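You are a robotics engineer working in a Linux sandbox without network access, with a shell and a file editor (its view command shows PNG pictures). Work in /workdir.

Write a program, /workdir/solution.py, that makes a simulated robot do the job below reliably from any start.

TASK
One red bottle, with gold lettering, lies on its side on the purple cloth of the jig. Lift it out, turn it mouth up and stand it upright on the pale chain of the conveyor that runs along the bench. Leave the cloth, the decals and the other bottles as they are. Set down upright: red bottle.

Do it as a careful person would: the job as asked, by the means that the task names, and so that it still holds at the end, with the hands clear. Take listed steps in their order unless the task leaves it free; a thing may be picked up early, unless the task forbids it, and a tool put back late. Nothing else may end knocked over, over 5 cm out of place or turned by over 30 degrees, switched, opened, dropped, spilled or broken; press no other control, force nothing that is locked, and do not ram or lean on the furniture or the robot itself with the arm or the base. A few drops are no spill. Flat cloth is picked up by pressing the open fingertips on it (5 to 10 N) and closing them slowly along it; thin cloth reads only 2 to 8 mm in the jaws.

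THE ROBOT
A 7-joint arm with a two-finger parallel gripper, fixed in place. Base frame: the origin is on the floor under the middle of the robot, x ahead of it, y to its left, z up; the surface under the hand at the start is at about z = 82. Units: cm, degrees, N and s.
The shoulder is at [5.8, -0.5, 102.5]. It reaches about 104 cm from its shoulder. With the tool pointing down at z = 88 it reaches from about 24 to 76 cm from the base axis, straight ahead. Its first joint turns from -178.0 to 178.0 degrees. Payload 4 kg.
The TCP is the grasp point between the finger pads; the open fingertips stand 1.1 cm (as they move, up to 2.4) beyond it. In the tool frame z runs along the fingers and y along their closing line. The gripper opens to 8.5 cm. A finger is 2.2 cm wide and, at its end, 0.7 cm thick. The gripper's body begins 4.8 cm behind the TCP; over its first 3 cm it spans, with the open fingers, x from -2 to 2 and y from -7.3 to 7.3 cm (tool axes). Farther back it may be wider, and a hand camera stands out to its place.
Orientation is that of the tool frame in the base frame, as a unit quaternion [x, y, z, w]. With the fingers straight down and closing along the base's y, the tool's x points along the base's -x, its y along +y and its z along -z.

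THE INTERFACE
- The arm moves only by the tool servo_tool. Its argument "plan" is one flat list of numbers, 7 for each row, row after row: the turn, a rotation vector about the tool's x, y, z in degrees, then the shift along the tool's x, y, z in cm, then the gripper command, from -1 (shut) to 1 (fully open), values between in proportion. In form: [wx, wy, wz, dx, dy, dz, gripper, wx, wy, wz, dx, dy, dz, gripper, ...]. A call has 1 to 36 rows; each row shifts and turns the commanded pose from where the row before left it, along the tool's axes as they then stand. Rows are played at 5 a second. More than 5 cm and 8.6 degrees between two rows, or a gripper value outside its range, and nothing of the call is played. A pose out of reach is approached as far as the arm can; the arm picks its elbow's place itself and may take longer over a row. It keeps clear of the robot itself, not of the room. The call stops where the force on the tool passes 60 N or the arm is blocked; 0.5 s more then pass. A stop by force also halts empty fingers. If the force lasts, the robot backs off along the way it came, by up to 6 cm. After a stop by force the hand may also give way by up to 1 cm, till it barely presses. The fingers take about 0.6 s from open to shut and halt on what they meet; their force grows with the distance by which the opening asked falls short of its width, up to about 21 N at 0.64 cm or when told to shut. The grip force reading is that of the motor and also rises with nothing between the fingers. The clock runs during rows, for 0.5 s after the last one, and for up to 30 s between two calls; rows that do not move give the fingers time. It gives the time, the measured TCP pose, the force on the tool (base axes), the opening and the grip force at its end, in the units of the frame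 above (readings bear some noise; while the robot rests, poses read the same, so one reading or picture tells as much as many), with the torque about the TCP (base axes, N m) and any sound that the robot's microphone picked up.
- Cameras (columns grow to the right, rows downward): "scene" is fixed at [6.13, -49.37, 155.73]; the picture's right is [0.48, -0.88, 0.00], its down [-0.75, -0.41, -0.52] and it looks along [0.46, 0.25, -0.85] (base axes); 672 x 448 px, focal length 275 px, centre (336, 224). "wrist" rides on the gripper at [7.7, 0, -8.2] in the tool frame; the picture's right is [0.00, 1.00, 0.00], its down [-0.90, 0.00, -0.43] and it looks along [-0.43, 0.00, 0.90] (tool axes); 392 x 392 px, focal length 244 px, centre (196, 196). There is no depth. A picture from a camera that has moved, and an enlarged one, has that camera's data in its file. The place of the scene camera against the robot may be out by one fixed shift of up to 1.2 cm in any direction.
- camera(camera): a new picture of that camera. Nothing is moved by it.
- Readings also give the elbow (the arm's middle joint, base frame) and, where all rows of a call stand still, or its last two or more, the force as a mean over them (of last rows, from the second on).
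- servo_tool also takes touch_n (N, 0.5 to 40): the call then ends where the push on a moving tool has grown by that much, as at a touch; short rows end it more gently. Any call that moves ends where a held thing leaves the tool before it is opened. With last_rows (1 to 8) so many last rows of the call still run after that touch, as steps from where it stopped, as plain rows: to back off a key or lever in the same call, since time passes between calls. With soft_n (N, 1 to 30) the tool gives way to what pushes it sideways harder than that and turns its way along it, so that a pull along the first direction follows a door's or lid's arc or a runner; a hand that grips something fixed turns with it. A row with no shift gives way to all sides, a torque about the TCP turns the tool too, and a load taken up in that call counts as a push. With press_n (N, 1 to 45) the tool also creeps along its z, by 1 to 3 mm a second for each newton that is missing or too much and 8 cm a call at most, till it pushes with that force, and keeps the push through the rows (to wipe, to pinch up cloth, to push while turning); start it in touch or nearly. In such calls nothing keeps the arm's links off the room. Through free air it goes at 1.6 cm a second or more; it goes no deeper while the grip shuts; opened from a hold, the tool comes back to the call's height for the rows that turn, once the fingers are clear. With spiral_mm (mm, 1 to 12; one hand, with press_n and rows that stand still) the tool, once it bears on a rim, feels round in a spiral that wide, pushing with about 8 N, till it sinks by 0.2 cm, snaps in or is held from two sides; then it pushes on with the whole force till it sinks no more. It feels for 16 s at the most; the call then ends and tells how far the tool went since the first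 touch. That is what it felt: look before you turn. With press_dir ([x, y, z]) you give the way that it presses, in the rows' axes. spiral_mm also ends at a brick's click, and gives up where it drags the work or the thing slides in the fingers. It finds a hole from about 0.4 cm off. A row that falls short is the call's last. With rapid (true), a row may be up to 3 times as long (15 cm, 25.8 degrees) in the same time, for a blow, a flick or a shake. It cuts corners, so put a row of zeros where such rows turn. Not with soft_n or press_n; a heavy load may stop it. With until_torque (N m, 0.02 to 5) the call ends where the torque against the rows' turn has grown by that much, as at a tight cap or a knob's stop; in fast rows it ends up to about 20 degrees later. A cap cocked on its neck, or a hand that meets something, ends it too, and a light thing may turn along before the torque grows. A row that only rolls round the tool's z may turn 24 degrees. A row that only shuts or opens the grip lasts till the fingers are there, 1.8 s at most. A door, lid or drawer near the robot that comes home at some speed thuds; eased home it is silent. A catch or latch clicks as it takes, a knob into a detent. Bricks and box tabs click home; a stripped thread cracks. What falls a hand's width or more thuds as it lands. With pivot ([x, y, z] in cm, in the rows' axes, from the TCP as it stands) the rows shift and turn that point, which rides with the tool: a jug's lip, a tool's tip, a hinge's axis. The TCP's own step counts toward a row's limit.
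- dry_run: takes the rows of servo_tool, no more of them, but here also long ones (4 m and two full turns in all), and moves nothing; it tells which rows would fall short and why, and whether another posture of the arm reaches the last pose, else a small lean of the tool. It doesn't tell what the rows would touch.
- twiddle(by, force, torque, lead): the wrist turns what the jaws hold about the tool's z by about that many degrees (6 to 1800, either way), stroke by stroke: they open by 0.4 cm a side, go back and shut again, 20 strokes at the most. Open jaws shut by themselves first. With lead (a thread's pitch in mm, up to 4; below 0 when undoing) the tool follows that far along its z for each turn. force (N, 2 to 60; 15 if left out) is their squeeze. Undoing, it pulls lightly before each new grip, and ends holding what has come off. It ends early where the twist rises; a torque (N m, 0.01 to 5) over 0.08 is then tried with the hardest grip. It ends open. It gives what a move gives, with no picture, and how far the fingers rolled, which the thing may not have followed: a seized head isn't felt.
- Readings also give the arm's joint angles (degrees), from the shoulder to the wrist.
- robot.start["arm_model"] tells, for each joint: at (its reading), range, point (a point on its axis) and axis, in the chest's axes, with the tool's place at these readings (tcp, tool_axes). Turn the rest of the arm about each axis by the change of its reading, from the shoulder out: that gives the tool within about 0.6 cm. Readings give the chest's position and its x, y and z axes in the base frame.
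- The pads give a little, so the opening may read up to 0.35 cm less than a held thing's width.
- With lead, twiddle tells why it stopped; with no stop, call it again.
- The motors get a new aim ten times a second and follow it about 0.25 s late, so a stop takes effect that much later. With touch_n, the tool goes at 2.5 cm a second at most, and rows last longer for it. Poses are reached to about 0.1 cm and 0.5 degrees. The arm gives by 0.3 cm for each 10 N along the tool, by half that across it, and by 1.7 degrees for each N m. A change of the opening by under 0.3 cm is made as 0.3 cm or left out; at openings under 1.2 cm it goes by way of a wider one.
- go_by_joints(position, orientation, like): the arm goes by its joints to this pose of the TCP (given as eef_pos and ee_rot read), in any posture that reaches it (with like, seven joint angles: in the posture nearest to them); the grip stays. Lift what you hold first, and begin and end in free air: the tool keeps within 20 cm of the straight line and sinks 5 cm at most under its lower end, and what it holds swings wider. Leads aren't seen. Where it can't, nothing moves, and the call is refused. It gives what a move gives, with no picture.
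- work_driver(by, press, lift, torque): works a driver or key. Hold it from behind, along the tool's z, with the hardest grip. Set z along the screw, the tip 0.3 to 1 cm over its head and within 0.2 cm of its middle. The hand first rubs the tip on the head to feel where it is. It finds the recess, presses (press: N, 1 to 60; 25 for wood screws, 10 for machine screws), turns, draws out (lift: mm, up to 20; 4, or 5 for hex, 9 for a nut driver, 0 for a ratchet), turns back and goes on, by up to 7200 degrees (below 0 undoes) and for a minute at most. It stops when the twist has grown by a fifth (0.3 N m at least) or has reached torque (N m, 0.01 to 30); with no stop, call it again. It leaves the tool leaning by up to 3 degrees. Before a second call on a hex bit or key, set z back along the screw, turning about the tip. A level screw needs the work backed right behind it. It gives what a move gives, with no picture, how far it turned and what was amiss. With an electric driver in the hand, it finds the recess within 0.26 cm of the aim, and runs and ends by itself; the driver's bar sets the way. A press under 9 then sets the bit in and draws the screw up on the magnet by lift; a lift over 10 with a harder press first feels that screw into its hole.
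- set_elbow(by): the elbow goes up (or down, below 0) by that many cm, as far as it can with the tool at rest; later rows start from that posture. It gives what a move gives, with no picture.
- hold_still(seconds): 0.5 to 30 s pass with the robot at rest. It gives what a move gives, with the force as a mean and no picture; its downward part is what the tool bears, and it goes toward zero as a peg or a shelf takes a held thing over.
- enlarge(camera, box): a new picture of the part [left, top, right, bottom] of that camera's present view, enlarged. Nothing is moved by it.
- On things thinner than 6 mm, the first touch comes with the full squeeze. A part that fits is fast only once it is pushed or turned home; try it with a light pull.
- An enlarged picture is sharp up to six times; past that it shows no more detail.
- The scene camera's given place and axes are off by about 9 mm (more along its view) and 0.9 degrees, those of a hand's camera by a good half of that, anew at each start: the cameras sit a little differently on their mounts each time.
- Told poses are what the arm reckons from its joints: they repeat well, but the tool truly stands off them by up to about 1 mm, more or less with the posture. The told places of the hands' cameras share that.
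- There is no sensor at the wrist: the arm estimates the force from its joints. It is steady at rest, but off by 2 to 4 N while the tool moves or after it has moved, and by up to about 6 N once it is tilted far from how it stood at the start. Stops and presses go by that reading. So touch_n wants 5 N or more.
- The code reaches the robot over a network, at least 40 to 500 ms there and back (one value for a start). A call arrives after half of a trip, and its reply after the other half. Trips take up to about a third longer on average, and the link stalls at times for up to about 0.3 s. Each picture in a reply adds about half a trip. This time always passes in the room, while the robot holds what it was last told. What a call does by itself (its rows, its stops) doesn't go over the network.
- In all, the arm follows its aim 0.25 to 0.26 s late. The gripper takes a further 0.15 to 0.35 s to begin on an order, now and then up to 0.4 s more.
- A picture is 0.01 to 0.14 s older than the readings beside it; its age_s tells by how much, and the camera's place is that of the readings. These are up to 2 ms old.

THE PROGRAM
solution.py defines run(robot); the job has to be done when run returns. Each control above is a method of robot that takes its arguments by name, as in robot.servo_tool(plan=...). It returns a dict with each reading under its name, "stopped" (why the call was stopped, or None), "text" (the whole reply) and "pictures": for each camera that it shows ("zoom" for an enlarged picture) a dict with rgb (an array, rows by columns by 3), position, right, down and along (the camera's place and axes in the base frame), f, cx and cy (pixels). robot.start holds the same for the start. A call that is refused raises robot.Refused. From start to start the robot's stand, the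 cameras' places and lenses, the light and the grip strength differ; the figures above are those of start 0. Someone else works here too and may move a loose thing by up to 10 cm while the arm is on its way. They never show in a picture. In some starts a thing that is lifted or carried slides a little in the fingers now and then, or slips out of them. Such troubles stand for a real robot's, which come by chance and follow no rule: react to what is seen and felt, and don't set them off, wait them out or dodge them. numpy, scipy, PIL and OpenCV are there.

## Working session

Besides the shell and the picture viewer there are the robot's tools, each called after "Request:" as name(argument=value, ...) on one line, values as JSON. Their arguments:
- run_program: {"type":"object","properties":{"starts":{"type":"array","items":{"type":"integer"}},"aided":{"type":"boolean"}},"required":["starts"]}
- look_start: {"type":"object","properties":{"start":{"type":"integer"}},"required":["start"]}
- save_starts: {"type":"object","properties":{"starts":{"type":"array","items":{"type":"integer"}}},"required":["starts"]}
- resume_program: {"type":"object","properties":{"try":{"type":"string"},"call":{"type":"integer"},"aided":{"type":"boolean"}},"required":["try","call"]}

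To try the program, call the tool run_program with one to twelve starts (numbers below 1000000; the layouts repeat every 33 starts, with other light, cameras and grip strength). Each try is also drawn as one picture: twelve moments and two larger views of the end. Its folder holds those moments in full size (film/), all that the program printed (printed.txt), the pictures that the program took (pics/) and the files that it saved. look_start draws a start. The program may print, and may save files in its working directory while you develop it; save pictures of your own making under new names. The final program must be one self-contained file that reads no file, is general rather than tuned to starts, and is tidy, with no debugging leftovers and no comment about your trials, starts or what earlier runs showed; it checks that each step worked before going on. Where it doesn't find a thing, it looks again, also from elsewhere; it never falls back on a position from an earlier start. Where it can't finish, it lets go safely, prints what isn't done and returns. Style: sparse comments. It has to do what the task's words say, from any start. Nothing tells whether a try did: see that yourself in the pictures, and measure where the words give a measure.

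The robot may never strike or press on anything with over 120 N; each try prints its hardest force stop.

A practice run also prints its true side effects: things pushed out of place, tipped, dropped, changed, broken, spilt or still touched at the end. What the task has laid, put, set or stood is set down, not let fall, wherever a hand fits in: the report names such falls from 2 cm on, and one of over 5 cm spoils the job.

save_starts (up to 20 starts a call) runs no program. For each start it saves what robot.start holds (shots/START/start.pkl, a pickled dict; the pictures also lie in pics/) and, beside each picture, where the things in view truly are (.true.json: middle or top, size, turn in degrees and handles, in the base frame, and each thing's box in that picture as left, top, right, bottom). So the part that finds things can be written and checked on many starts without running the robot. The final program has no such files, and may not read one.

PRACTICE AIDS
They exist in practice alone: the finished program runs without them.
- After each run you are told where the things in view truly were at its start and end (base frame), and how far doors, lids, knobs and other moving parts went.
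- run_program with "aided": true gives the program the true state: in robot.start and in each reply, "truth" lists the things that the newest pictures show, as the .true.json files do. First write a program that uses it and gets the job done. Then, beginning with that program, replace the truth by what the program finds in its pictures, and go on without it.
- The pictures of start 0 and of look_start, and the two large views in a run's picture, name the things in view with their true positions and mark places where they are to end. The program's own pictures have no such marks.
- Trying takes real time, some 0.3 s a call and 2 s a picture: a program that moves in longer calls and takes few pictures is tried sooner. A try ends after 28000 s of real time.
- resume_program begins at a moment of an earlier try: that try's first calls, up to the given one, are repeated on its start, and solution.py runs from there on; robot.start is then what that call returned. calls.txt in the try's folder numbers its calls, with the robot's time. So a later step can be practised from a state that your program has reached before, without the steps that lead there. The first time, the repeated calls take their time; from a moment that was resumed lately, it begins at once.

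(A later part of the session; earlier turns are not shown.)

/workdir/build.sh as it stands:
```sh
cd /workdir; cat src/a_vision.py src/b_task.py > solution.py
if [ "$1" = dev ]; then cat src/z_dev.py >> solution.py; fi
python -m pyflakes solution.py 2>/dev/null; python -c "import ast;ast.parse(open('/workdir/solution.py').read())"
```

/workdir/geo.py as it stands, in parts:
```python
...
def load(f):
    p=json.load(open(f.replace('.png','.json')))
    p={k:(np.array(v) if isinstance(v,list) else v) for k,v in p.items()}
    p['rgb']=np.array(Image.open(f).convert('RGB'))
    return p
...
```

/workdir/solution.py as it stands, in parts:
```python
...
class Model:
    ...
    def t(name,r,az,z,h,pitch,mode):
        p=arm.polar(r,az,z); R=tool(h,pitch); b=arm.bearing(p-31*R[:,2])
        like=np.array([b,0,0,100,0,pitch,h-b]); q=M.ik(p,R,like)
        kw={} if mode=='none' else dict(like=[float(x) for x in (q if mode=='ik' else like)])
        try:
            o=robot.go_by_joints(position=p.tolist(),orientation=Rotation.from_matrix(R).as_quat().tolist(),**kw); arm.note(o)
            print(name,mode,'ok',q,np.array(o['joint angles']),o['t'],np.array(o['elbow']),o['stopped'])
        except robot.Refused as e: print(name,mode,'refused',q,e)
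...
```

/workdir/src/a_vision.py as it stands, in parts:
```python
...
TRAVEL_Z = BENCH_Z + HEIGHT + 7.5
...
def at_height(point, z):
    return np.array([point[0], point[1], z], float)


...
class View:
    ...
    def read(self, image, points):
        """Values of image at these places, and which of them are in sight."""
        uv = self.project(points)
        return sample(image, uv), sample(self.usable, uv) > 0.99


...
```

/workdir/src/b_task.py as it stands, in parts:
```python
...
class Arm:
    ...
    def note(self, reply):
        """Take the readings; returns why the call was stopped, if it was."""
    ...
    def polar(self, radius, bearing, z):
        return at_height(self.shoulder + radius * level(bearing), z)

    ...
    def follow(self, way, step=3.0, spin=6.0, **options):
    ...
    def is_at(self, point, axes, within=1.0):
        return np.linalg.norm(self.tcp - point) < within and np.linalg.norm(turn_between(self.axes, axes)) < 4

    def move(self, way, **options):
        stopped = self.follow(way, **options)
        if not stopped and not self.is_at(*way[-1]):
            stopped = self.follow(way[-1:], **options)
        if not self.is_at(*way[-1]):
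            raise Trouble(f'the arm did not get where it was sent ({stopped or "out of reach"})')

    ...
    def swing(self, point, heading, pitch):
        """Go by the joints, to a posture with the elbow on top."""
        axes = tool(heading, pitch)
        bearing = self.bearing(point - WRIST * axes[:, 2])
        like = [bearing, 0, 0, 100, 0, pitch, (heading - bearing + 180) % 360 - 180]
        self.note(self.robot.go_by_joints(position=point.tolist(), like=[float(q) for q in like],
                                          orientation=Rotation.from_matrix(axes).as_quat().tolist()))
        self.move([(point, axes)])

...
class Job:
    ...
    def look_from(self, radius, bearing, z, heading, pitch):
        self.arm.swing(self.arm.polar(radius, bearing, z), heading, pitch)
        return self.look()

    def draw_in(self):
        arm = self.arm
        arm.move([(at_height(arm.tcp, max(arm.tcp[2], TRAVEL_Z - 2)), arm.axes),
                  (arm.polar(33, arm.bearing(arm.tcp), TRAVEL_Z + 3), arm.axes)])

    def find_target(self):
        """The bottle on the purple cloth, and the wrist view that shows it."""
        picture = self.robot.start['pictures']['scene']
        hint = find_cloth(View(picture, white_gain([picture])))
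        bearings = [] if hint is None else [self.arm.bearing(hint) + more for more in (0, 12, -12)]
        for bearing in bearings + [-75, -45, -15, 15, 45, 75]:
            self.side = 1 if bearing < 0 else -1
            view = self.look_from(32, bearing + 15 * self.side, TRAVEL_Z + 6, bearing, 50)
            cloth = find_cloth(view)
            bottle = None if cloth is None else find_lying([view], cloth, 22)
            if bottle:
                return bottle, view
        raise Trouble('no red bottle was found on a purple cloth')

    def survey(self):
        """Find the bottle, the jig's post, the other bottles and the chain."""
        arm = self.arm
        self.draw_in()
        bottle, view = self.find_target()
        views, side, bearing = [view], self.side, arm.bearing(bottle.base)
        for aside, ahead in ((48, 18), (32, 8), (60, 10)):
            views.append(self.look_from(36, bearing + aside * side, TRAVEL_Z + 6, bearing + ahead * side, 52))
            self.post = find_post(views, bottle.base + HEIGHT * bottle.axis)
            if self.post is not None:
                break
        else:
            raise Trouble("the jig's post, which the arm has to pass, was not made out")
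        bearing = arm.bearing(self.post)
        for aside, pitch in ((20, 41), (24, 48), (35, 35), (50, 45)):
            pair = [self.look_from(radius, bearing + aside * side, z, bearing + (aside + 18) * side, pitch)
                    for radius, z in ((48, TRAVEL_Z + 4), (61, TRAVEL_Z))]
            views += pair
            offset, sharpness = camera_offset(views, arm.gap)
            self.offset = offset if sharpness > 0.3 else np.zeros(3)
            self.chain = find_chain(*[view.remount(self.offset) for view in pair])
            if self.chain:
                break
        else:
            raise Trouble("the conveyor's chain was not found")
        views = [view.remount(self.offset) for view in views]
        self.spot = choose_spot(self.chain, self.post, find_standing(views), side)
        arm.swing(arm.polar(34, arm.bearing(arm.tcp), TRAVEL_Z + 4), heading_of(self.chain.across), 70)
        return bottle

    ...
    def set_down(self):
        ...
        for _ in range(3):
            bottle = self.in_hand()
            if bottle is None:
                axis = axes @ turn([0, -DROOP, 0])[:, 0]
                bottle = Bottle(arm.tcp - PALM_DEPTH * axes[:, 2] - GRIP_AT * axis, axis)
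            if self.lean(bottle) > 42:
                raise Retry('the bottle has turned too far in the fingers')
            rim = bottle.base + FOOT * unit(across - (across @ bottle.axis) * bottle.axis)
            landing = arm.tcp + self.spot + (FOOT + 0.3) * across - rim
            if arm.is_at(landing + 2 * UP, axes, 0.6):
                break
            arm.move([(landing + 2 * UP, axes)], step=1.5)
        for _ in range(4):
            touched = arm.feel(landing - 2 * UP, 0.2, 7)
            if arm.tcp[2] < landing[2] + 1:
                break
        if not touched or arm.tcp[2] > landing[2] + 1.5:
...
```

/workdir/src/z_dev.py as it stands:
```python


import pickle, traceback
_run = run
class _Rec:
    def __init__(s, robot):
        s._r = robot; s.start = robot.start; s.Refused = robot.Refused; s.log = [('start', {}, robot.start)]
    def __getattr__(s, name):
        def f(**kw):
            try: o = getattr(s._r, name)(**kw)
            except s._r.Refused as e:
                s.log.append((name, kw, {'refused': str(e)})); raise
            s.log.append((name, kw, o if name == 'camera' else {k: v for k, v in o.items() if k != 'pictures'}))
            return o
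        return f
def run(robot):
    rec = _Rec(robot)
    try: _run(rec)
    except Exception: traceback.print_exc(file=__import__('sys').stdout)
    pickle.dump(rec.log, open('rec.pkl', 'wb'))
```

Request:
run_program(starts=[1], aided=true)

```text
start 1: the program ran to its end; ended at 26 s after 10 calls; force stops 0; side effects: none; picture: runs/009_start1/film.png
truly, at the start (base frame, cm): red bottle with a gold name middle [25.7, -60.7, 88.5], turned -91.0 degrees; conveyor chain middle [73.5, -26.5, 84.4], turned -90.0 degrees; banded red bottle middle [20.3, -29.9, 92.4], turned 88.0 degrees; banded red bottle middle [27.5, -23.3, 92.4], turned 82.0 degrees; laser switch middle [33.5, -56.9, 130.3], turned to 25.0 degrees (shut -25.0, open 25.0); purple cloth middle [19.2, -61.3, 84.3], its own corners [[11.8, -53.6, 81.4], [10.2, -67.9, 82.2], [26.3, -69.9, 82.7], [28.3, -54.2, 83.4]], 85% lying open; red bottle with a crooked band middle [40.8, -26.9, 92.4], turned -150.0 degrees; square gold decal middle [38.5, -39.3, 82.7], its own corners [[37.7, -37.2, 82.9], [36.4, -40.1, 82.6], [39.4, -41.4, 82.5], [40.7, -38.5, 82.8]], 100% lying open; square gold decal middle [39.1, -37.4, 82.9], its own corners [[38.1, -35.4, 83.3], [37.1, -38.4, 82.7], [40.2, -39.3, 82.6], [41.1, -36.3, 83.1]], 100% lying open; square gold decal middle [42.3, -39.0, 82.7], its own corners [[40.6, -37.5, 82.9], [40.8, -40.7, 82.6], [44.0, -40.5, 82.6], [43.8, -37.3, 82.9]], 100% lying open; gold name decal middle [43.0, -52.9, 82.5], its own corners [[37.9, -51.8, 82.4], [38.4, -55.3, 82.5], [48.1, -54.0, 82.5], [47.6, -50.4, 82.5]], 100% lying open; clear film sheet middle [46.4, -37.7, 83.0], its own corners [[37.2, -31.0, 84.2], [37.2, -44.7, 82.5], [55.0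, -43.6, 82.5], [56.2, -31.4, 84.1]], 100% lying open; gold name decal middle [41.1, -60.9, 82.5], its own corners [[36.4, -58.5, 82.5], [36.0, -62.0, 82.9], [45.6, -63.3, 82.6], [46.2, -59.8, 82.5]], 100% lying open; clear film sheet middle [47.2, -40.8, 82.8], its own corners [[38.6, -34.0, 83.6], [37.1, -48.3, 82.5], [56.2, -47.8, 82.5], [56.8, -33.3, 83.7]], 100% lying open; tray liner middle [46.9, -50.6, 82.4], its own corners [[38.0, -41.0, 82.4], [38.0, -59.6, 82.4], [55.5, -60.6, 82.4], [55.9, -41.0, 82.4]], 100% lying open; tray liner middle [46.9, -50.8, 82.4], its own corners [[37.0, -41.0, 82.4], [37.0, -60.0, 82.4], [56.5, -61.0, 82.4], [56.9, -41.0, 82.4]], 100% lying open
truly, at the end (base frame, cm): red bottle with a gold name middle [25.7, -60.7, 88.5], turned -91.0 degrees; conveyor chain middle [73.5, -26.5, 84.4], turned -90.0 degrees; banded red bottle middle [27.5, -23.3, 92.4], turned 82.0 degrees; red bottle with a crooked band middle [40.8, -26.9, 92.4], turned -150.0 degrees; banded red bottle middle [45.0, -15.5, 92.4], turned -80.0 degrees; banded red bottle middle [20.3, -29.9, 92.4], turned 88.0 degrees; banded red bottle middle [55.5, -17.0, 92.4], turned -110.0 degrees; square gold decal middle [39.1, -37.4, 82.9], its own corners [[38.1, -35.4, 83.3], [37.1, -38.4, 82.7], [40.2, -39.3, 82.6], [41.1, -36.3, 83.1]], 100% lying open; square gold decal middle [38.5, -39.3, 82.7], its own corners [[37.7, -37.2, 82.9], [36.4, -40.1, 82.6], [39.4, -41.4, 82.5], [40.7, -38.5, 82.8]], 100% lying open; square gold decal middle [42.3, -39.0, 82.7], its own corners [[40.6, -37.5, 82.9], [40.8, -40.7, 82.6], [44.0, -40.5, 82.6], [43.8, -37.3, 82.9]], 100% lying open; clear film sheet middle [46.4, -37.7, 83.0], its own corners [[37.2, -31.0, 84.2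], [37.2, -44.7, 82.5], [55.0, -43.6, 82.5], [56.2, -31.4, 84.1]], 100% lying open; gold name decal middle [47.6, -2.2, 82.0], its own corners [[42.6, -0.7, 82.0], [42.8, -4.3, 82.0], [52.6, -3.8, 82.0], [52.4, -0.2, 82.0]], 100% lying open; laser switch middle [33.5, -56.9, 130.3], turned to 25.0 degrees (shut -25.0, open 25.0); clear film sheet middle [47.2, -40.8, 82.8], its own corners [[38.6, -34.0, 83.6], [37.1, -48.3, 82.5], [56.2, -47.8, 82.5], [56.8, -33.3, 83.7]], 100% lying open; square gold decal middle [49.0, -39.8, 82.6], its own corners [[47.8, -37.9, 82.8], [47.1, -41.0, 82.6], [50.2, -41.7, 82.5], [50.9, -38.6, 82.7]], 100% lying open; square gold decal middle [55.1, -38.0, 82.8], its own corners [[53.6, -36.3, 83.1], [53.4, -39.4, 82.6], [56.6, -39.6, 82.6], [56.8, -36.5, 83.0]], 100% lying open
truly, parts that move: laser switch turns from -25 (shut) to 25 (open) degrees: 25 at the start, 25 to 25 on the way, 25 at the end; emergency stop slides from 0 (shut) to 9 (open) mm: 0 at the start, 0 to 0 on the way, 0 at the end; red stop key slides from 0 (shut) to 6 (open) mm: -0 at the start, -0 to -0 on the way, -0 at the end
down rough ok [-55.   2.   0.  87.  -0.  91.   0.] [-48.   2.   8.  87.  -0.  91.   0.] 7.6 [  7.  -1. 144.] None
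down ik ok [-55.   2.   0.  87.  -0.  91.   0.] [-48.   2.   8.  87.  -0.  91.   0.] 8.7 [  7.  -1. 145.] None
A rough refused [-34. -25.  -0. 117.  27.  57. -45.] it found no way there; nothing moved
A ik refused [-34. -25.  -0. 117.  27.  57. -45.] it found no way there; nothing moved
A2 ik ok [-34. -13.   0. 107.  23.  58. -43.] [-34. -13.   0. 107.  23.  58. -43.] 11.8 [ -2.   5. 144.] None
B ik ok [  4. -13.  -0. 109.  34.  65. -65.] [  3. -13.  -1. 109.  34.  65. -65.] 14.2 [ -4.  -1. 143.] None
C ik ok [-53.  -4.   0. 113. -45.  36.  63.] [-48.  -4.   5. 113. -45.  36.  62.] 21.4 [  4.   2. 144.] None
D ik ok [-48.  15.   0.  99. -48.  29.  64.] [-48.  15.  -0.  99. -48.  30.  64.] 23.0 [ 13.  -8. 143.] None
E ik ok [-51.  -7.   0.  99. -16.  76.  54.] [-47.  -7.   3.  99. -15.  75.  53.] 26.1 [  2.   3. 144.] None
```

```bash
cd /workdir; python - <<'E'
s=open('src/b_task.py').read()
s=s.replace("""        self.note(self.robot.go_by_joints(position=point.tolist(), like=[float(q) for q in like],
                                          orientation=Rotation.from_matrix(axes).as_quat().tolist()))
        self.move""","""        with suppress(self.robot.Refused):
            self.note(self.robot.go_by_joints(position=point.tolist(), like=[float(q) for q in like],
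                                              orientation=Rotation.from_matrix(axes).as_quat().tolist()))
        self.move""")
s=s.replace("""        arm = self.arm
        arm.move([(at_height(arm.tcp, max(arm.tcp[2], TRAVEL_Z - 2)), arm.axes),
                  (arm.polar(33, arm.bearing(arm.tcp), TRAVEL_Z + 3), arm.axes)])
""","""        arm = self.arm
        bearing = arm.bearing(arm.tcp)
        point = arm.polar(35, bearing, TRAVEL_Z + 4)
        arm.move([(at_height(arm.tcp, max(arm.tcp[2], TRAVEL_Z - 2)), arm.axes), (point, arm.axes)])
        arm.swing(point, bearing, 90)
""")
s=s.replace("self.look_from(32, bearing + 15 * self.side, TRAVEL_Z + 6, bearing, 50)","self.look_from(38, bearing + 20 * self.side, TRAVEL_Z + 6, bearing + 5 * self.side, 55)")
s=s.replace("self.look_from(36, bearing + aside * side, TRAVEL_Z + 6, bearing + ahead * side, 52)","self.look_from(38, bearing + aside * side, TRAVEL_Z + 6, bearing + ahead * side, 53)")
s=s.replace("for aside, ahead in ((48, 18), (32, 8), (60, 10)):","for aside, ahead in ((52, 24), (38, 14), (62, 20)):")
s=s.replace("arm.swing(arm.polar(34, arm.bearing(arm.tcp), TRAVEL_Z + 4)","arm.swing(arm.polar(36, arm.bearing(arm.tcp), TRAVEL_Z + 4)")
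s=s.replace("""        stopped = self.follow(way, **options)
        if not stopped and not self.is_at(*way[-1]):""","""        stopped = self.follow(way, **options)
        if not stopped and not self.is_at(*way[-1]):""")
open('src/b_task.py','w').write(s)
E
sh build.sh dev
cat > rec.py <<'E'
import pickle,sys,numpy as np
from scipy.spatial.transform import Rotation as Rot
np.set_printoptions(precision=1,suppress=True)
L=pickle.load(open(sys.argv[1]+'/rec.pkl','rb'))
lo=int(sys.argv[2]) if len(sys.argv)>2 else 0; hi=int(sys.argv[3]) if len(sys.argv)>3 else 999
for i,(name,kw,o) in list(enumerate(L))[lo:hi]:
    if 'refused' in o: print(i,name,'REFUSED',o['refused']); continue
    if name=='camera': print(i,'cam',end=' '); continue
    R=Rot.from_quat(o['ee_rot']).as_matrix(); p=np.array(o['eef_pos'])
    tr=o.get('truth') or []; tr=tr['things'] if isinstance(tr,dict) else tr
    b=[t for t in tr if 'bottle with a gold' in t['name']]
    s=f"{b[0]['centre']} {b[0]['yaw']:.0f} {b[0]['tilt']}" if b else ''
    opt=''.join(k[0].upper() for k in kw if k in('touch_n','press_n'))
    print(i,name[:2]+opt,round(o['t']),p,'F',np.array(o['force']).round().astype(int),o['finger_gap'],'q',*[round(x) for x in o['joint angles']],s,(o['stopped'] or '')[:60].replace('stopped in row','!').replace('the force on the tool changed by as much a','touch'))
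E
```

```text
(no output)
```

Request:
run_program(starts=[2], aided=true)

```text
start 2: the program ran to its end; ended at 110 s after 48 calls; force stops 0; side effects: none; picture: runs/010_start2/film.png
truly, at the start (base frame, cm): red bottle with a gold name middle [25.7, -55.7, 88.5], turned -91.0 degrees; conveyor chain middle [73.5, -21.5, 84.4], turned -90.0 degrees; red bottle with a crooked band middle [40.8, -21.9, 92.4], turned -150.0 degrees; banded red bottle middle [45.0, -10.5, 92.4], turned -80.0 degrees; banded red bottle middle [27.5, -18.3, 92.4], turned 82.0 degrees; banded red bottle middle [55.5, -12.0, 92.4], turned -110.0 degrees; banded red bottle middle [20.3, -24.9, 92.4], turned 88.0 degrees; square gold decal middle [39.1, -32.4, 82.9], its own corners [[38.1, -30.4, 83.3], [37.1, -33.4, 82.7], [40.2, -34.3, 82.6], [41.1, -31.3, 83.1]], 100% lying open; clear film sheet middle [46.4, -32.7, 83.0], its own corners [[37.2, -26.0, 84.2], [37.2, -39.7, 82.5], [55.0, -38.6, 82.5], [56.2, -26.4, 84.1]], 100% lying open; square gold decal middle [42.3, -34.0, 82.7], its own corners [[40.6, -32.5, 82.9], [40.8, -35.7, 82.6], [44.0, -35.5, 82.6], [43.8, -32.3, 82.9]], 100% lying open; square gold decal middle [38.5, -34.3, 82.7], its own corners [[37.7, -32.2, 82.9], [36.4, -35.1, 82.6], [39.4, -36.4, 82.5], [40.7, -33.5, 82.8]], 100% lying open; square gold decal middle [49.0, -34.8, 82.6], its own corners [[47.8, -32.9, 82.8], [47.1, -36.0, 82.6], [50.2, -36.7, 82.5], [50.9, -33.6, 82.7]], 100% lying open; clear film sheet middle [47.2, -35.8, 82.8], its own corners [[38.6, -29.0, 83.6], [37.1, -43.3, 82.5], [56.2, -42.8, 82.5], [56.8, -28.3, 83.7]], 100% lying open; square gold decal middle [55.1, -33.0, 82.8], its own corners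 [[53.6, -31.3, 83.1], [53.4, -34.4, 82.6], [56.6, -34.6, 82.6], [56.8, -31.5, 83.0]], 100% lying open; gold name decal middle [47.6, 2.8, 82.0], its own corners [[42.6, 4.3, 82.0], [42.8, 0.7, 82.0], [52.6, 1.2, 82.0], [52.4, 4.8, 82.0]], 100% lying open; emergency stop middle [61.1, 6.2, 90.9], slid to 0.0 (shut 0.0, open 0.9)
truly, at the end (base frame, cm): red bottle with a gold name middle [74.1, -38.7, 95.8], turned -84.0 degrees; conveyor chain middle [73.5, -21.5, 84.4], turned -90.0 degrees; gold name decal middle [48.4, -40.9, 82.5], its own corners [[52.8, -43.6, 82.5], [53.5, -40.1, 82.5], [43.9, -38.1, 82.5], [43.2, -41.6, 82.5]], 100% lying open; clear film sheet middle [47.2, -35.8, 82.8], its own corners [[38.6, -29.0, 83.6], [37.1, -43.3, 82.5], [56.2, -42.8, 82.5], [56.8, -28.3, 83.7]], 100% lying open; steel decal tray middle [47.6, -42.9, 82.9], turned -90.0 degrees; clear film sheet middle [46.4, -32.7, 83.0], its own corners [[37.2, -26.0, 84.2], [37.2, -39.7, 82.5], [55.0, -38.6, 82.5], [56.2, -26.4, 84.1]], 100% lying open; tray liner middle [47.5, -45.4, 82.5], its own corners [[38.8, -36.0, 82.5], [38.8, -54.2, 82.5], [56.0, -55.3, 82.4], [56.4, -36.1, 82.4]], 100% lying open; red bottle with a crooked band middle [40.8, -21.9, 92.4], turned -150.0 degrees; tray liner middle [46.9, -45.6, 82.4], its own corners [[38.0, -36.0, 82.4], [38.0, -54.6, 82.4], [55.5, -55.6, 82.4], [55.9, -36.0, 82.4]], 100% lying open; tray liner middle [46.9, -45.8, 82.4], its own corners [[37.0, -36.0, 82.4], [37.0, -55.0, 82.4], [56.5, -56.0, 82.4], [56.9, -36.0, 82.4]], 100% lying open; square gold decal middle [42.3, -34.0, 82.7], its own corners [[40.6, -32.5, 82.9], [40.8, -35.7, 82.6], [44.0, -35.5, 82.6], [43.8, -32.3, 82.9]], 100% lying open; gold name decal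 middle [43.0, -47.9, 82.5], its own corners [[37.9, -46.8, 82.4], [38.4, -50.3, 82.5], [48.1, -49.0, 82.5], [47.6, -45.4, 82.5]], 100% lying open; banded red bottle middle [55.5, -12.0, 92.4], turned -110.0 degrees; laser cord middle [47.4, -49.9, 139.8]; gold name decal middle [50.4, -55.9, 82.5], its own corners [[45.2, -55.5, 82.5], [46.3, -58.9, 82.9], [55.6, -56.3, 82.4], [54.7, -52.8, 82.6]], 100% lying open; square gold decal middle [39.1, -32.4, 82.9], its own corners [[38.1, -30.4, 83.3], [37.1, -33.4, 82.7], [40.2, -34.3, 82.6], [41.1, -31.3, 83.1]], 100% lying open
truly, parts that move: emergency stop slides from 0 (shut) to 9 (open) mm: 0 at the start, 0 to 0 on the way, 0 at the end; laser switch turns from -25 (shut) to 25 (open) degrees: 25 at the start, 25 to 25 on the way, 25 at the end
Done: the red bottle stands upright on the chain.
```

```bash
cd /workdir; python rec.py runs/010_start2
```

```text
0 st 0 [ 42.1 -18.5 112.4] F [0 0 0] 8.53 q -4 13 31 79 -7 90 -146 [25.7, -55.7, 88.5] -91 90 
1 se 1 [ 37.2 -15.9 114.3] F [ 0  0 -2] 8.53 q -1 4 30 85 -2 91 -150 [25.7, -55.7, 88.5] -91 90 
2 go 10 [ 37.2 -15.9 114.3] F [-1  0  0] 8.53 q -9 5 20 84 -2 92 2 [25.7, -55.7, 88.5] -91 90 
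3 se 11 [ 37.2 -15.9 114.3] F [-1  0  0] 8.53 q -9 5 20 84 -2 92 3 [25.7, -55.7, 88.5] -91 90 
4 go 14 [ 25.1 -32.9 116.3] F [0 0 0] 8.53 q -60 -14 -9 107 14 55 -28 [25.7, -55.7, 88.5] -91 90 
5 se 15 [ 25.1 -32.9 116.3] F [0 0 0] 8.53 q -60 -14 -9 107 14 55 -28 [25.7, -55.7, 88.5] -91 90 
6 cam 7 go 19 [ 39.5 -17.8 116.3] F [ 0 -2 -2] 8.53 q -32 -11 -20 106 25 60 -52 [25.7, -55.7, 88.5] -91 90 
8 se 20 [ 39.6 -18.  116.3] F [ 0 -1 -1] 8.53 q -32 -11 -19 106 25 60 -52 [25.7, -55.7, 88.5] -91 90 
9 cam 10 go 27 [ 43.9 -29.4 114.3] F [ 0  1 -3] 8.53 q -23 -6 28 113 -39 35 57 [25.7, -55.7, 88.5] -91 90 
11 se 28 [ 44.  -29.4 114.4] F [-1  1 -2] 8.53 q -23 -6 27 113 -39 34 57 [25.7, -55.7, 88.5] -91 90 
12 cam 13 go 32 [ 54.2 -37.4 110.3] F [-2  1 -3] 8.53 q -70 17 -27 98 -31 25 50 [25.7, -55.7, 88.5] -91 90 
14 se 34 [ 54.2 -37.4 110.3] F [-1  1 -3] 8.53 q -70 17 -27 98 -31 25 50 [25.7, -55.7, 88.5] -91 90 
15 cam 16 go 39 [ 34.5 -22.  114.3] F [ 1 -1 -1] 8.53 q -57 -4 -5 96 -16 76 54 [25.7, -55.7, 88.5] -91 90 
17 se 40 [ 34.5 -22.1 114.2] F [-1  0  0] 8.53 q -57 -4 -5 96 -16 76 54 [25.7, -55.7, 88.5] -91 90 
18 go 43 [ 15.7 -47.8 110.3] F [-1  0 -1] 8.53 q -84 23 11 71 -24 89 96 [25.7, -55.7, 88.5] -91 90 
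19 se 44 [ 15.8 -47.8 110.3] F [-1  0 -1] 8.53 q -84 23 11 71 -24 89 96 [25.7, -55.7, 88.5] -91 90 
20 se 46 [ 15.8 -47.7 105.4] F [-1  0 -1] 8.53 q -84 24 11 78 -24 81 99 [25.7, -55.7, 88.5] -91 90 
21 cam 22 se 48 [ 17.2 -55.5  97.6] F [ 0 -1 -2] 8.53 q -71 38 16 65 -10 78 84 [25.7, -55.7, 88.5] -91 90 
23 cam 24 se 50 [ 17.2 -55.4  95.6] F [0 1 0] 8.53 q -70 39 16 68 -10 75 84 [25.7, -55.7, 88.5] -91 90 
25 seT 54 [ 17.3 -55.5  88.8] F [-1  0  1] 8.53 q -71 43 15 74 -11 65 85 [25.7, -55.7, 88.5] -91 90 
26 seT 56 [ 19.6 -55.5  88.9] F [-2  0  0] 8.53 q -69 43 15 72 -11 66 82 [25.7, -55.7, 88.5] -91 90 
27 seT 60 [ 19.6 -55.5  87.7] F [-1  0  0] 8.53 q -69 44 14 74 -11 63 83 [25.7, -55.7, 88.5] -91 90 ! 13: the force on the tool changed by as much 
28 cam 29 se 64 [ 19.6 -55.6  87.7] F [-2 -2  0] 7.92 q -68 44 15 74 -11 64 82 [25.8, -55.7, 88.5] -91 89 
30 se 66 [ 18.6 -55.5  92.6] F [ 0  1 -7] 7.92 q -69 41 15 70 -10 70 82 [24.7, -55.6, 92.7] -91 98 
31 se 69 [ 15.6 -55.5  99.1] F [-2  1 -6] 7.92 q -98 39 1 72 -36 78 108 [20.7, -55.7, 102.4] -90 64 
32 se 72 [ 17.1 -55.6 109.4] F [-2  1 -8] 7.92 q -116 46 -13 72 -62 92 119 [18.9, -55.6, 115.2] -90 25 
33 se 74 [ 21.7 -38.6 110.4] F [-2 -1 -8] 7.92 q -123 34 -17 110 -66 91 142 [22.6, -38.6, 116.3] -85 16 
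34 se 79 [ 73.3 -38.7 110.3] F [-3  2 -8] 7.92 q -64 48 -31 85 -109 38 146 [74.2, -38.6, 116.2] -85 16 
35 se 81 [ 73.4 -38.6 110.3] F [-2  1 -8] 7.92 q -56 45 -16 86 -113 47 142 [74.3, -38.6, 116.2] -85 16 
36 se 84 [ 73.4 -38.7  97.6] F [-2  1 -7] 7.92 q -55 57 -14 88 -120 54 157 [74.3, -38.7, 103.5] -85 16 
37 cam 38 se 87 [ 75.9 -38.6  92.6] F [-3  0 -7] 7.92 q -52 64 -14 83 -123 55 160 [76.8, -38.5, 98.5] -85 16 
39 cam 40 seT 92 [ 75.9 -38.6  90.3] F [-1  1 -3] 7.92 q -52 67 -13 82 -123 56 162 [76.8, -38.6, 96.2] -85 16 ! 16: the force on the tool changed by as much 
41 cam 42 seP 98 [ 74.7 -38.7  89.7] F [0 0 4] 7.88 q -53 67 -12 84 -123 58 163 [74.2, -38.7, 95.8] -84 0 
43 cam 44 se 102 [ 74.6 -38.7  89.7] F [-1  1 -3] 8.53 q -53 67 -12 84 -124 58 164 [74.1, -38.7, 95.8] -84 0 
45 se 106 [ 66.6 -38.7  89.6] F [ 0  0 -2] 8.53 q -59 64 -11 96 -120 66 167 [74.1, -38.7, 95.8] -84 0 
46 cam 47 se 110 [ 57.6 -38.8 110.3] F [-1  0 -2] 8.53 q -65 30 -6 102 -96 55 130 [74.1, -38.7, 95.8] -84 0 
48 cam 
```

View /workdir/runs/010_start2/film.png

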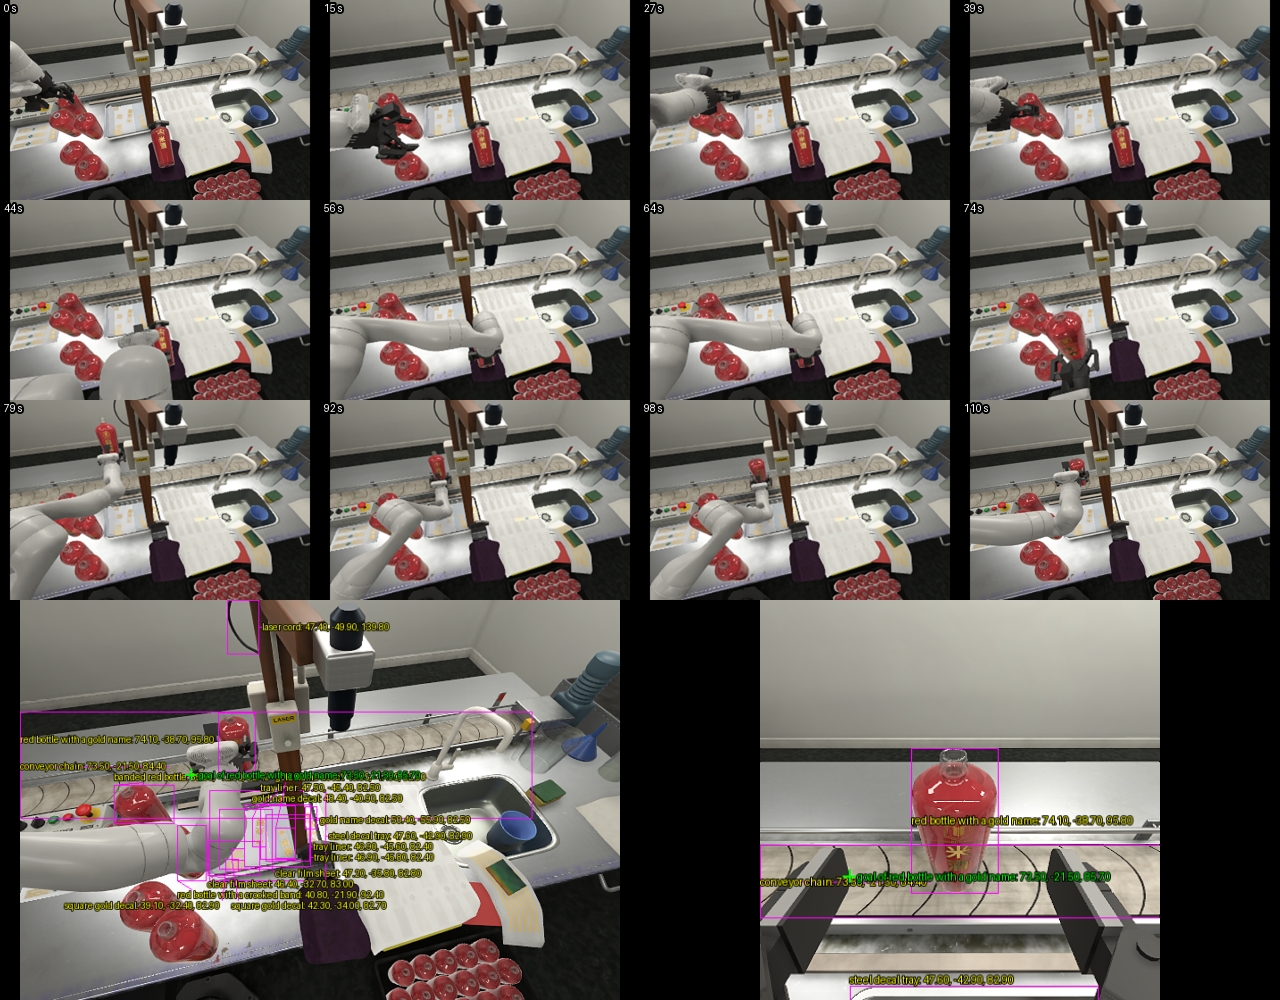

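```bash
cd /workdir; sed -i 's/landing = arm.tcp + self.spot + (FOOT + 0.3) \* across - rim/landing = arm.tcp + self.spot + FOOT * across - rim/' src/b_task.py; sh build.sh dev
```

```text
(no output)
```

Request:
run_program(starts=[1,5,16], aided=true)

```text
start 1: the program ran to its end; ended at 152 s after 71 calls; force stops 0; side effects: none; picture: runs/011_start1/film.png
truly, at the start (base frame, cm): red bottle with a gold name middle [25.7, -60.7, 88.5], turned -91.0 degrees; conveyor chain middle [73.5, -26.5, 84.4], turned -90.0 degrees; banded red bottle middle [20.3, -29.9, 92.4], turned 88.0 degrees; banded red bottle middle [27.5, -23.3, 92.4], turned 82.0 degrees; laser switch middle [33.5, -56.9, 130.3], turned to 25.0 degrees (shut -25.0, open 25.0); purple cloth middle [19.2, -61.3, 84.3], its own corners [[11.8, -53.6, 81.4], [10.2, -67.9, 82.2], [26.3, -69.9, 82.7], [28.3, -54.2, 83.4]], 85% lying open; red bottle with a crooked band middle [40.8, -26.9, 92.4], turned -150.0 degrees; square gold decal middle [38.5, -39.3, 82.7], its own corners [[37.7, -37.2, 82.9], [36.4, -40.1, 82.6], [39.4, -41.4, 82.5], [40.7, -38.5, 82.8]], 100% lying open; square gold decal middle [39.1, -37.4, 82.9], its own corners [[38.1, -35.4, 83.3], [37.1, -38.4, 82.7], [40.2, -39.3, 82.6], [41.1, -36.3, 83.1]], 100% lying open; square gold decal middle [42.3, -39.0, 82.7], its own corners [[40.6, -37.5, 82.9], [40.8, -40.7, 82.6], [44.0, -40.5, 82.6], [43.8, -37.3, 82.9]], 100% lying open; gold name decal middle [43.0, -52.9, 82.5], its own corners [[37.9, -51.8, 82.4], [38.4, -55.3, 82.5], [48.1, -54.0, 82.5], [47.6, -50.4, 82.5]], 100% lying open; clear film sheet middle [46.4, -37.7, 83.0], its own corners [[37.2, -31.0, 84.2], [37.2, -44.7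, 82.5], [55.0, -43.6, 82.5], [56.2, -31.4, 84.1]], 100% lying open; gold name decal middle [41.1, -60.9, 82.5], its own corners [[36.4, -58.5, 82.5], [36.0, -62.0, 82.9], [45.6, -63.3, 82.6], [46.2, -59.8, 82.5]], 100% lying open; clear film sheet middle [47.2, -40.8, 82.8], its own corners [[38.6, -34.0, 83.6], [37.1, -48.3, 82.5], [56.2, -47.8, 82.5], [56.8, -33.3, 83.7]], 100% lying open; tray liner middle [46.9, -50.6, 82.4], its own corners [[38.0, -41.0, 82.4], [38.0, -59.6, 82.4], [55.5, -60.6, 82.4], [55.9, -41.0, 82.4]], 100% lying open; tray liner middle [46.9, -50.8, 82.4], its own corners [[37.0, -41.0, 82.4], [37.0, -60.0, 82.4], [56.5, -61.0, 82.4], [56.9, -41.0, 82.4]], 100% lying open
truly, at the end (base frame, cm): red bottle with a gold name middle [23.1, -60.7, 88.7], turned -91.0 degrees; conveyor chain middle [73.5, -26.5, 84.4], turned -90.0 degrees; purple cloth middle [20.1, -61.3, 84.2], its own corners [[12.5, -53.3, 82.0], [11.2, -67.9, 82.1], [27.3, -69.9, 82.6], [29.2, -54.3, 83.2]], 85% lying open; yellow backing board middle [20.5, -81.6, 82.3], turned -90.0 degrees; banded red bottle middle [20.3, -29.9, 92.4], turned 88.0 degrees; gold name decal middle [47.4, -60.9, 82.6], its own corners [[52.2, -63.0, 82.8], [52.4, -59.4, 82.6], [42.6, -58.8, 82.5], [42.4, -62.4, 82.7]], 100% lying open; spare release sheet middle [36.7, -82.8, 82.2], its own corners [[10.2, -70.5, 82.3], [14.0, -98.7, 82.3], [61.9, -100.9, 82.0], [63.9, -63.6, 82.0]], 100% lying open; used release sheet middle [36.5, -83.4, 82.2], its own corners [[9.3, -69.1, 82.2], [14.6, -99.9, 82.3], [61.9, -102.1, 82.0], [64.0, -64.9, 82.0]], 100% lying open; tray liner middle [47.5, -50.4, 82.5], its own corners [[38.8, -41.0, 82.5], [38.8, -59.2, 82.5], [56.0, -60.3, 82.4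], [56.4, -41.1, 82.4]], 100% lying open; steel decal tray middle [47.6, -47.9, 82.9], turned -90.0 degrees; laser switch middle [33.5, -56.9, 130.3], turned to 25.0 degrees (shut -25.0, open 25.0); gold name decal middle [50.4, -60.9, 82.5], its own corners [[45.2, -60.5, 82.5], [46.3, -63.9, 82.9], [55.6, -61.3, 82.4], [54.7, -57.8, 82.6]], 100% lying open; red backing board middle [16.2, -95.1, 82.1], turned -90.0 degrees; gold band decal middle [36.5, -90.9, 82.2], its own corners [[35.8, -83.3, 82.2], [34.6, -98.3, 82.4], [37.2, -98.5, 82.2], [38.4, -83.5, 82.1]], 100% lying open; banded red bottle middle [27.5, -23.3, 92.4], turned 82.0 degrees
truly, parts that move: laser switch turns from -25 (shut) to 25 (open) degrees: 25 at the start, 25 to 25 on the way, 25 at the end; emergency stop slides from 0 (shut) to 9 (open) mm: 0 at the start, 0 to 0 on the way, 0 at the end
Starting over: the bottle slipped out of the fingers.
Not done: the red bottle is not standing on the chain, because the bottle would not come upright.

start 5: the program ran to its end; ended at 137 s after 58 calls; force stops 0; side effects: none; picture: runs/011_start5/film.png
truly, at the start (base frame, cm): red bottle with a gold name middle [25.7, -55.7, 88.5], turned -91.0 degrees; conveyor chain middle [73.5, -21.5, 84.4], turned -90.0 degrees; banded red bottle middle [45.0, -10.5, 92.4], turned -80.0 degrees; banded red bottle middle [55.5, -12.0, 92.4], turned -110.0 degrees; emergency stop middle [61.1, 6.2, 90.9], slid to 0.0 (shut 0.0, open 0.9); red stop key middle [61.1, 11.6, 89.3], slid to -0.0 (shut 0.0, open 0.6); gold name decal middle [47.6, 2.8, 82.0], its own corners [[42.6, 4.3, 82.0], [42.8, 0.7, 82.0], [52.6, 1.2, 82.0], [52.4, 4.8, 82.0]], 100% lying open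; red bottle with a crooked band middle [40.8, -21.9, 92.4], turned -150.0 degrees; green start key middle [61.1, 15.4, 89.3], slid to -0.0 (shut 0.0, open 0.6); film with spare decals middle [47.8, 11.5, 82.0], its own corners [[41.1, 23.5, 82.0], [41.0, -0.5, 82.0], [54.5, -0.5, 82.0], [54.6, 23.5, 82.0]], 100% lying open; gold band decal middle [47.6, 14.5, 82.0], its own corners [[46.3, 22.0, 82.0], [46.3, 7.0, 82.0], [48.9, 7.0, 82.0], [48.9, 22.0, 82.0]], 100% lying open; gold band decal middle [43.3, 14.5, 82.0], its own corners [[41.7, 21.9, 82.0], [42.3, 7.0, 82.0], [44.9, 7.0, 82.0], [44.3, 22.0, 82.0]], 100% lying open; flaked band decal middle [51.9, 14.5, 82.0], its own corners [[50.9, 22.0, 82.0], [50.3, 7.0, 82.0], [52.9, 6.9, 82.0], [53.5, 21.9, 82.0]], 100% lying open; speed dial middle [61.1, 19.7, 89.0], turned to 90.0 degrees (shut 0.0, open 180.0); banded red bottle middle [27.5, -18.3, 92.4], turned 82.0 degrees; conveyor main switch middle [61.1, 24.3, 89.0], turned to 90.0 degrees (shut 0.0, open 90.0)
truly, at the end (base frame, cm): red bottle with a gold name middle [25.7, -55.7, 88.5], turned -91.0 degrees; conveyor chain middle [73.5, -21.5, 84.4], turned -90.0 degrees; purple cloth middle [19.3, -56.2, 84.2], its own corners [[11.8, -48.6, 81.5], [10.3, -62.9, 82.2], [26.3, -64.9, 82.6], [28.4, -49.2, 83.1]], 85% lying open; yellow backing board middle [20.5, -76.6, 82.3], turned -90.0 degrees; gold name decal middle [41.1, -55.9, 82.5], its own corners [[36.4, -53.5, 82.5], [36.0, -57.0, 82.9], [45.6, -58.3, 82.6], [46.2, -54.8, 82.5]], 100% lying open; banded red bottle middle [20.3, -24.9, 92.4], turned 88.0 degrees; gold name decal middle [47.4, -55.9, 82.6], its own corners [[52.2, -58.0, 82.8], [52.4, -54.4, 82.6], [42.6, -53.8, 82.5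], [42.4, -57.4, 82.7]], 100% lying open; spare release sheet middle [36.7, -77.8, 82.2], its own corners [[10.2, -65.5, 82.3], [14.0, -93.7, 82.3], [61.9, -95.9, 82.0], [63.9, -58.6, 82.0]], 100% lying open; used release sheet middle [36.5, -78.4, 82.2], its own corners [[9.3, -64.1, 82.2], [14.6, -94.9, 82.3], [61.9, -97.1, 82.0], [64.0, -59.9, 82.0]], 100% lying open; tray liner middle [46.9, -45.8, 82.4], its own corners [[37.0, -36.0, 82.4], [37.0, -55.0, 82.4], [56.5, -56.0, 82.4], [56.9, -36.0, 82.4]], 100% lying open; tray liner middle [47.5, -45.4, 82.5], its own corners [[38.8, -36.0, 82.5], [38.8, -54.2, 82.5], [56.0, -55.3, 82.4], [56.4, -36.1, 82.4]], 100% lying open; steel decal tray middle [47.6, -42.9, 82.9], turned -90.0 degrees; gold name decal middle [50.4, -55.9, 82.5], its own corners [[45.2, -55.5, 82.5], [46.3, -58.9, 82.9], [55.6, -56.3, 82.4], [54.7, -52.8, 82.6]], 100% lying open; gold name decal middle [51.6, -52.1, 82.5], its own corners [[46.4, -51.3, 82.5], [47.1, -54.8, 82.5], [56.7, -53.0, 82.7], [56.1, -49.5, 82.5]], 100% lying open; laser switch middle [33.5, -51.9, 130.3], turned to 25.0 degrees (shut -25.0, open 25.0); clear film sheet middle [47.2, -35.8, 82.8], its own corners [[38.6, -29.0, 83.6], [37.1, -43.3, 82.5], [56.2, -42.8, 82.5], [56.8, -28.3, 83.7]], 100% lying open
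truly, parts that move: emergency stop slides from 0 (shut) to 9 (open) mm: 0 at the start, 0 to 0 on the way, 0 at the end; red stop key slides from 0 (shut) to 6 (open) mm: -0 at the start, -0 to -0 on the way, -0 at the end; green start key slides from 0 (shut) to 6 (open) mm: -0 at the start, -0 to -0 on the way, -0 at the end; speed dial turns from 0 (shut) to 180 (open) degrees: 90 at the start, 90 to 90 on the way, 90 at the end; conveyor main switch turns from 0 (shut) to 90 (open) degrees: 90 at the start, 90 to 90 on the way, 90 at the end; laser switch turns from -25 (shut) to 25 (open) degrees: 25 at the start, 25 to 25 on the way, 25 at the end
Not done: the red bottle is not standing on the chain, because the bottle would not come upright.

start 16: the program ran to its end; ended at 94 s after 49 calls; force stops 0; side effects: none; picture: runs/011_start16/film.png
truly, at the start (base frame, cm): red bottle with a gold name middle [25.7, -60.7, 88.5], turned -91.0 degrees; conveyor chain middle [73.5, -26.5, 84.4], turned -90.0 degrees; banded red bottle middle [45.0, -15.5, 92.4], turned -80.0 degrees; banded red bottle middle [27.5, -23.3, 92.4], turned 82.0 degrees; banded red bottle middle [55.5, -17.0, 92.4], turned -110.0 degrees; red bottle with a crooked band middle [40.8, -26.9, 92.4], turned -150.0 degrees; emergency stop middle [61.1, 1.2, 90.9], slid to 0.0 (shut 0.0, open 0.9); gold name decal middle [47.6, -2.2, 82.0], its own corners [[42.6, -0.7, 82.0], [42.8, -4.3, 82.0], [52.6, -3.8, 82.0], [52.4, -0.2, 82.0]], 100% lying open; film with spare decals middle [47.8, 6.5, 82.0], its own corners [[41.1, 18.5, 82.0], [41.0, -5.5, 82.0], [54.5, -5.5, 82.0], [54.6, 18.5, 82.0]], 100% lying open; gold band decal middle [43.3, 9.5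, 82.0], its own corners [[41.7, 16.9, 82.0], [42.3, 2.0, 82.0], [44.9, 2.0, 82.0], [44.3, 17.0, 82.0]], 100% lying open; red stop key middle [61.1, 6.6, 89.3], slid to -0.0 (shut 0.0, open 0.6); gold band decal middle [47.6, 9.5, 82.0], its own corners [[46.3, 17.0, 82.0], [46.3, 2.0, 82.0], [48.9, 2.0, 82.0], [48.9, 17.0, 82.0]], 100% lying open; banded red bottle middle [20.3, -29.9, 92.4], turned 88.0 degrees; green start key middle [61.1, 10.4, 89.3], slid to -0.0 (shut 0.0, open 0.6); flaked band decal middle [51.9, 9.5, 82.0], its own corners [[50.9, 17.0, 82.0], [50.3, 2.0, 82.0], [52.9, 1.9, 82.0], [53.5, 16.9, 82.0]], 100% lying open; speed dial middle [61.1, 14.7, 89.0], turned to 90.0 degrees (shut 0.0, open 180.0)
truly, at the end (base frame, cm): red bottle with a gold name middle [74.1, -42.7, 95.8], turned -90.0 degrees; conveyor chain middle [73.5, -26.5, 84.4], turned -90.0 degrees; square gold decal middle [55.1, -38.0, 82.8], its own corners [[53.6, -36.3, 83.1], [53.4, -39.4, 82.6], [56.6, -39.6, 82.6], [56.8, -36.5, 83.0]], 100% lying open; square gold decal middle [49.0, -39.8, 82.6], its own corners [[47.8, -37.9, 82.8], [47.1, -41.0, 82.6], [50.2, -41.7, 82.5], [50.9, -38.6, 82.7]], 100% lying open; gold name decal middle [48.4, -45.9, 82.5], its own corners [[52.8, -48.6, 82.5], [53.5, -45.1, 82.5], [43.9, -43.1, 82.5], [43.2, -46.6, 82.5]], 100% lying open; clear film sheet middle [47.2, -40.8, 82.8], its own corners [[38.6, -34.0, 83.6], [37.1, -48.3, 82.5], [56.2, -47.8, 82.5], [56.8, -33.3, 83.7]], 100% lying open; red bottle with a crooked band middle [40.8, -26.9, 92.4], turned -150.0 degrees; steel decal tray middle [47.6, -47.9, 82.9], turned -90.0 degrees; clear film sheet middle [46.4, -37.7, 83.0], its own corners [[37.2, -31.0, 84.2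], [37.2, -44.7, 82.5], [55.0, -43.6, 82.5], [56.2, -31.4, 84.1]], 100% lying open; tray liner middle [47.5, -50.4, 82.5], its own corners [[38.8, -41.0, 82.5], [38.8, -59.2, 82.5], [56.0, -60.3, 82.4], [56.4, -41.1, 82.4]], 100% lying open; tray liner middle [46.9, -50.6, 82.4], its own corners [[38.0, -41.0, 82.4], [38.0, -59.6, 82.4], [55.5, -60.6, 82.4], [55.9, -41.0, 82.4]], 100% lying open; tray liner middle [46.9, -50.8, 82.4], its own corners [[37.0, -41.0, 82.4], [37.0, -60.0, 82.4], [56.5, -61.0, 82.4], [56.9, -41.0, 82.4]], 100% lying open; square gold decal middle [42.3, -39.0, 82.7], its own corners [[40.6, -37.5, 82.9], [40.8, -40.7, 82.6], [44.0, -40.5, 82.6], [43.8, -37.3, 82.9]], 100% lying open; gold name decal middle [51.6, -57.1, 82.5], its own corners [[46.4, -56.3, 82.5], [47.1, -59.8, 82.5], [56.7, -58.0, 82.7], [56.0, -54.5, 82.5]], 100% lying open; banded red bottle middle [55.5, -17.0, 92.4], turned -110.0 degrees; gold name decal middle [43.0, -52.9, 82.5], its own corners [[37.9, -51.8, 82.4], [38.4, -55.3, 82.5], [48.1, -54.0, 82.5], [47.6, -50.4, 82.5]], 100% lying open
truly, parts that move: emergency stop slides from 0 (shut) to 9 (open) mm: 0 at the start, 0 to 0 on the way, 0 at the end; red stop key slides from 0 (shut) to 6 (open) mm: -0 at the start, -0 to -0 on the way, -0 at the end; green start key slides from 0 (shut) to 6 (open) mm: -0 at the start, -0 to -0 on the way, -0 at the end; speed dial turns from 0 (shut) to 180 (open) degrees: 90 at the start, 90 to 90 on the way, 90 at the end; laser switch turns from -25 (shut) to 25 (open) degrees: 25 at the start, 25 to 25 on the way, 25 at the end
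Done: the red bottle stands upright on the chain.
```

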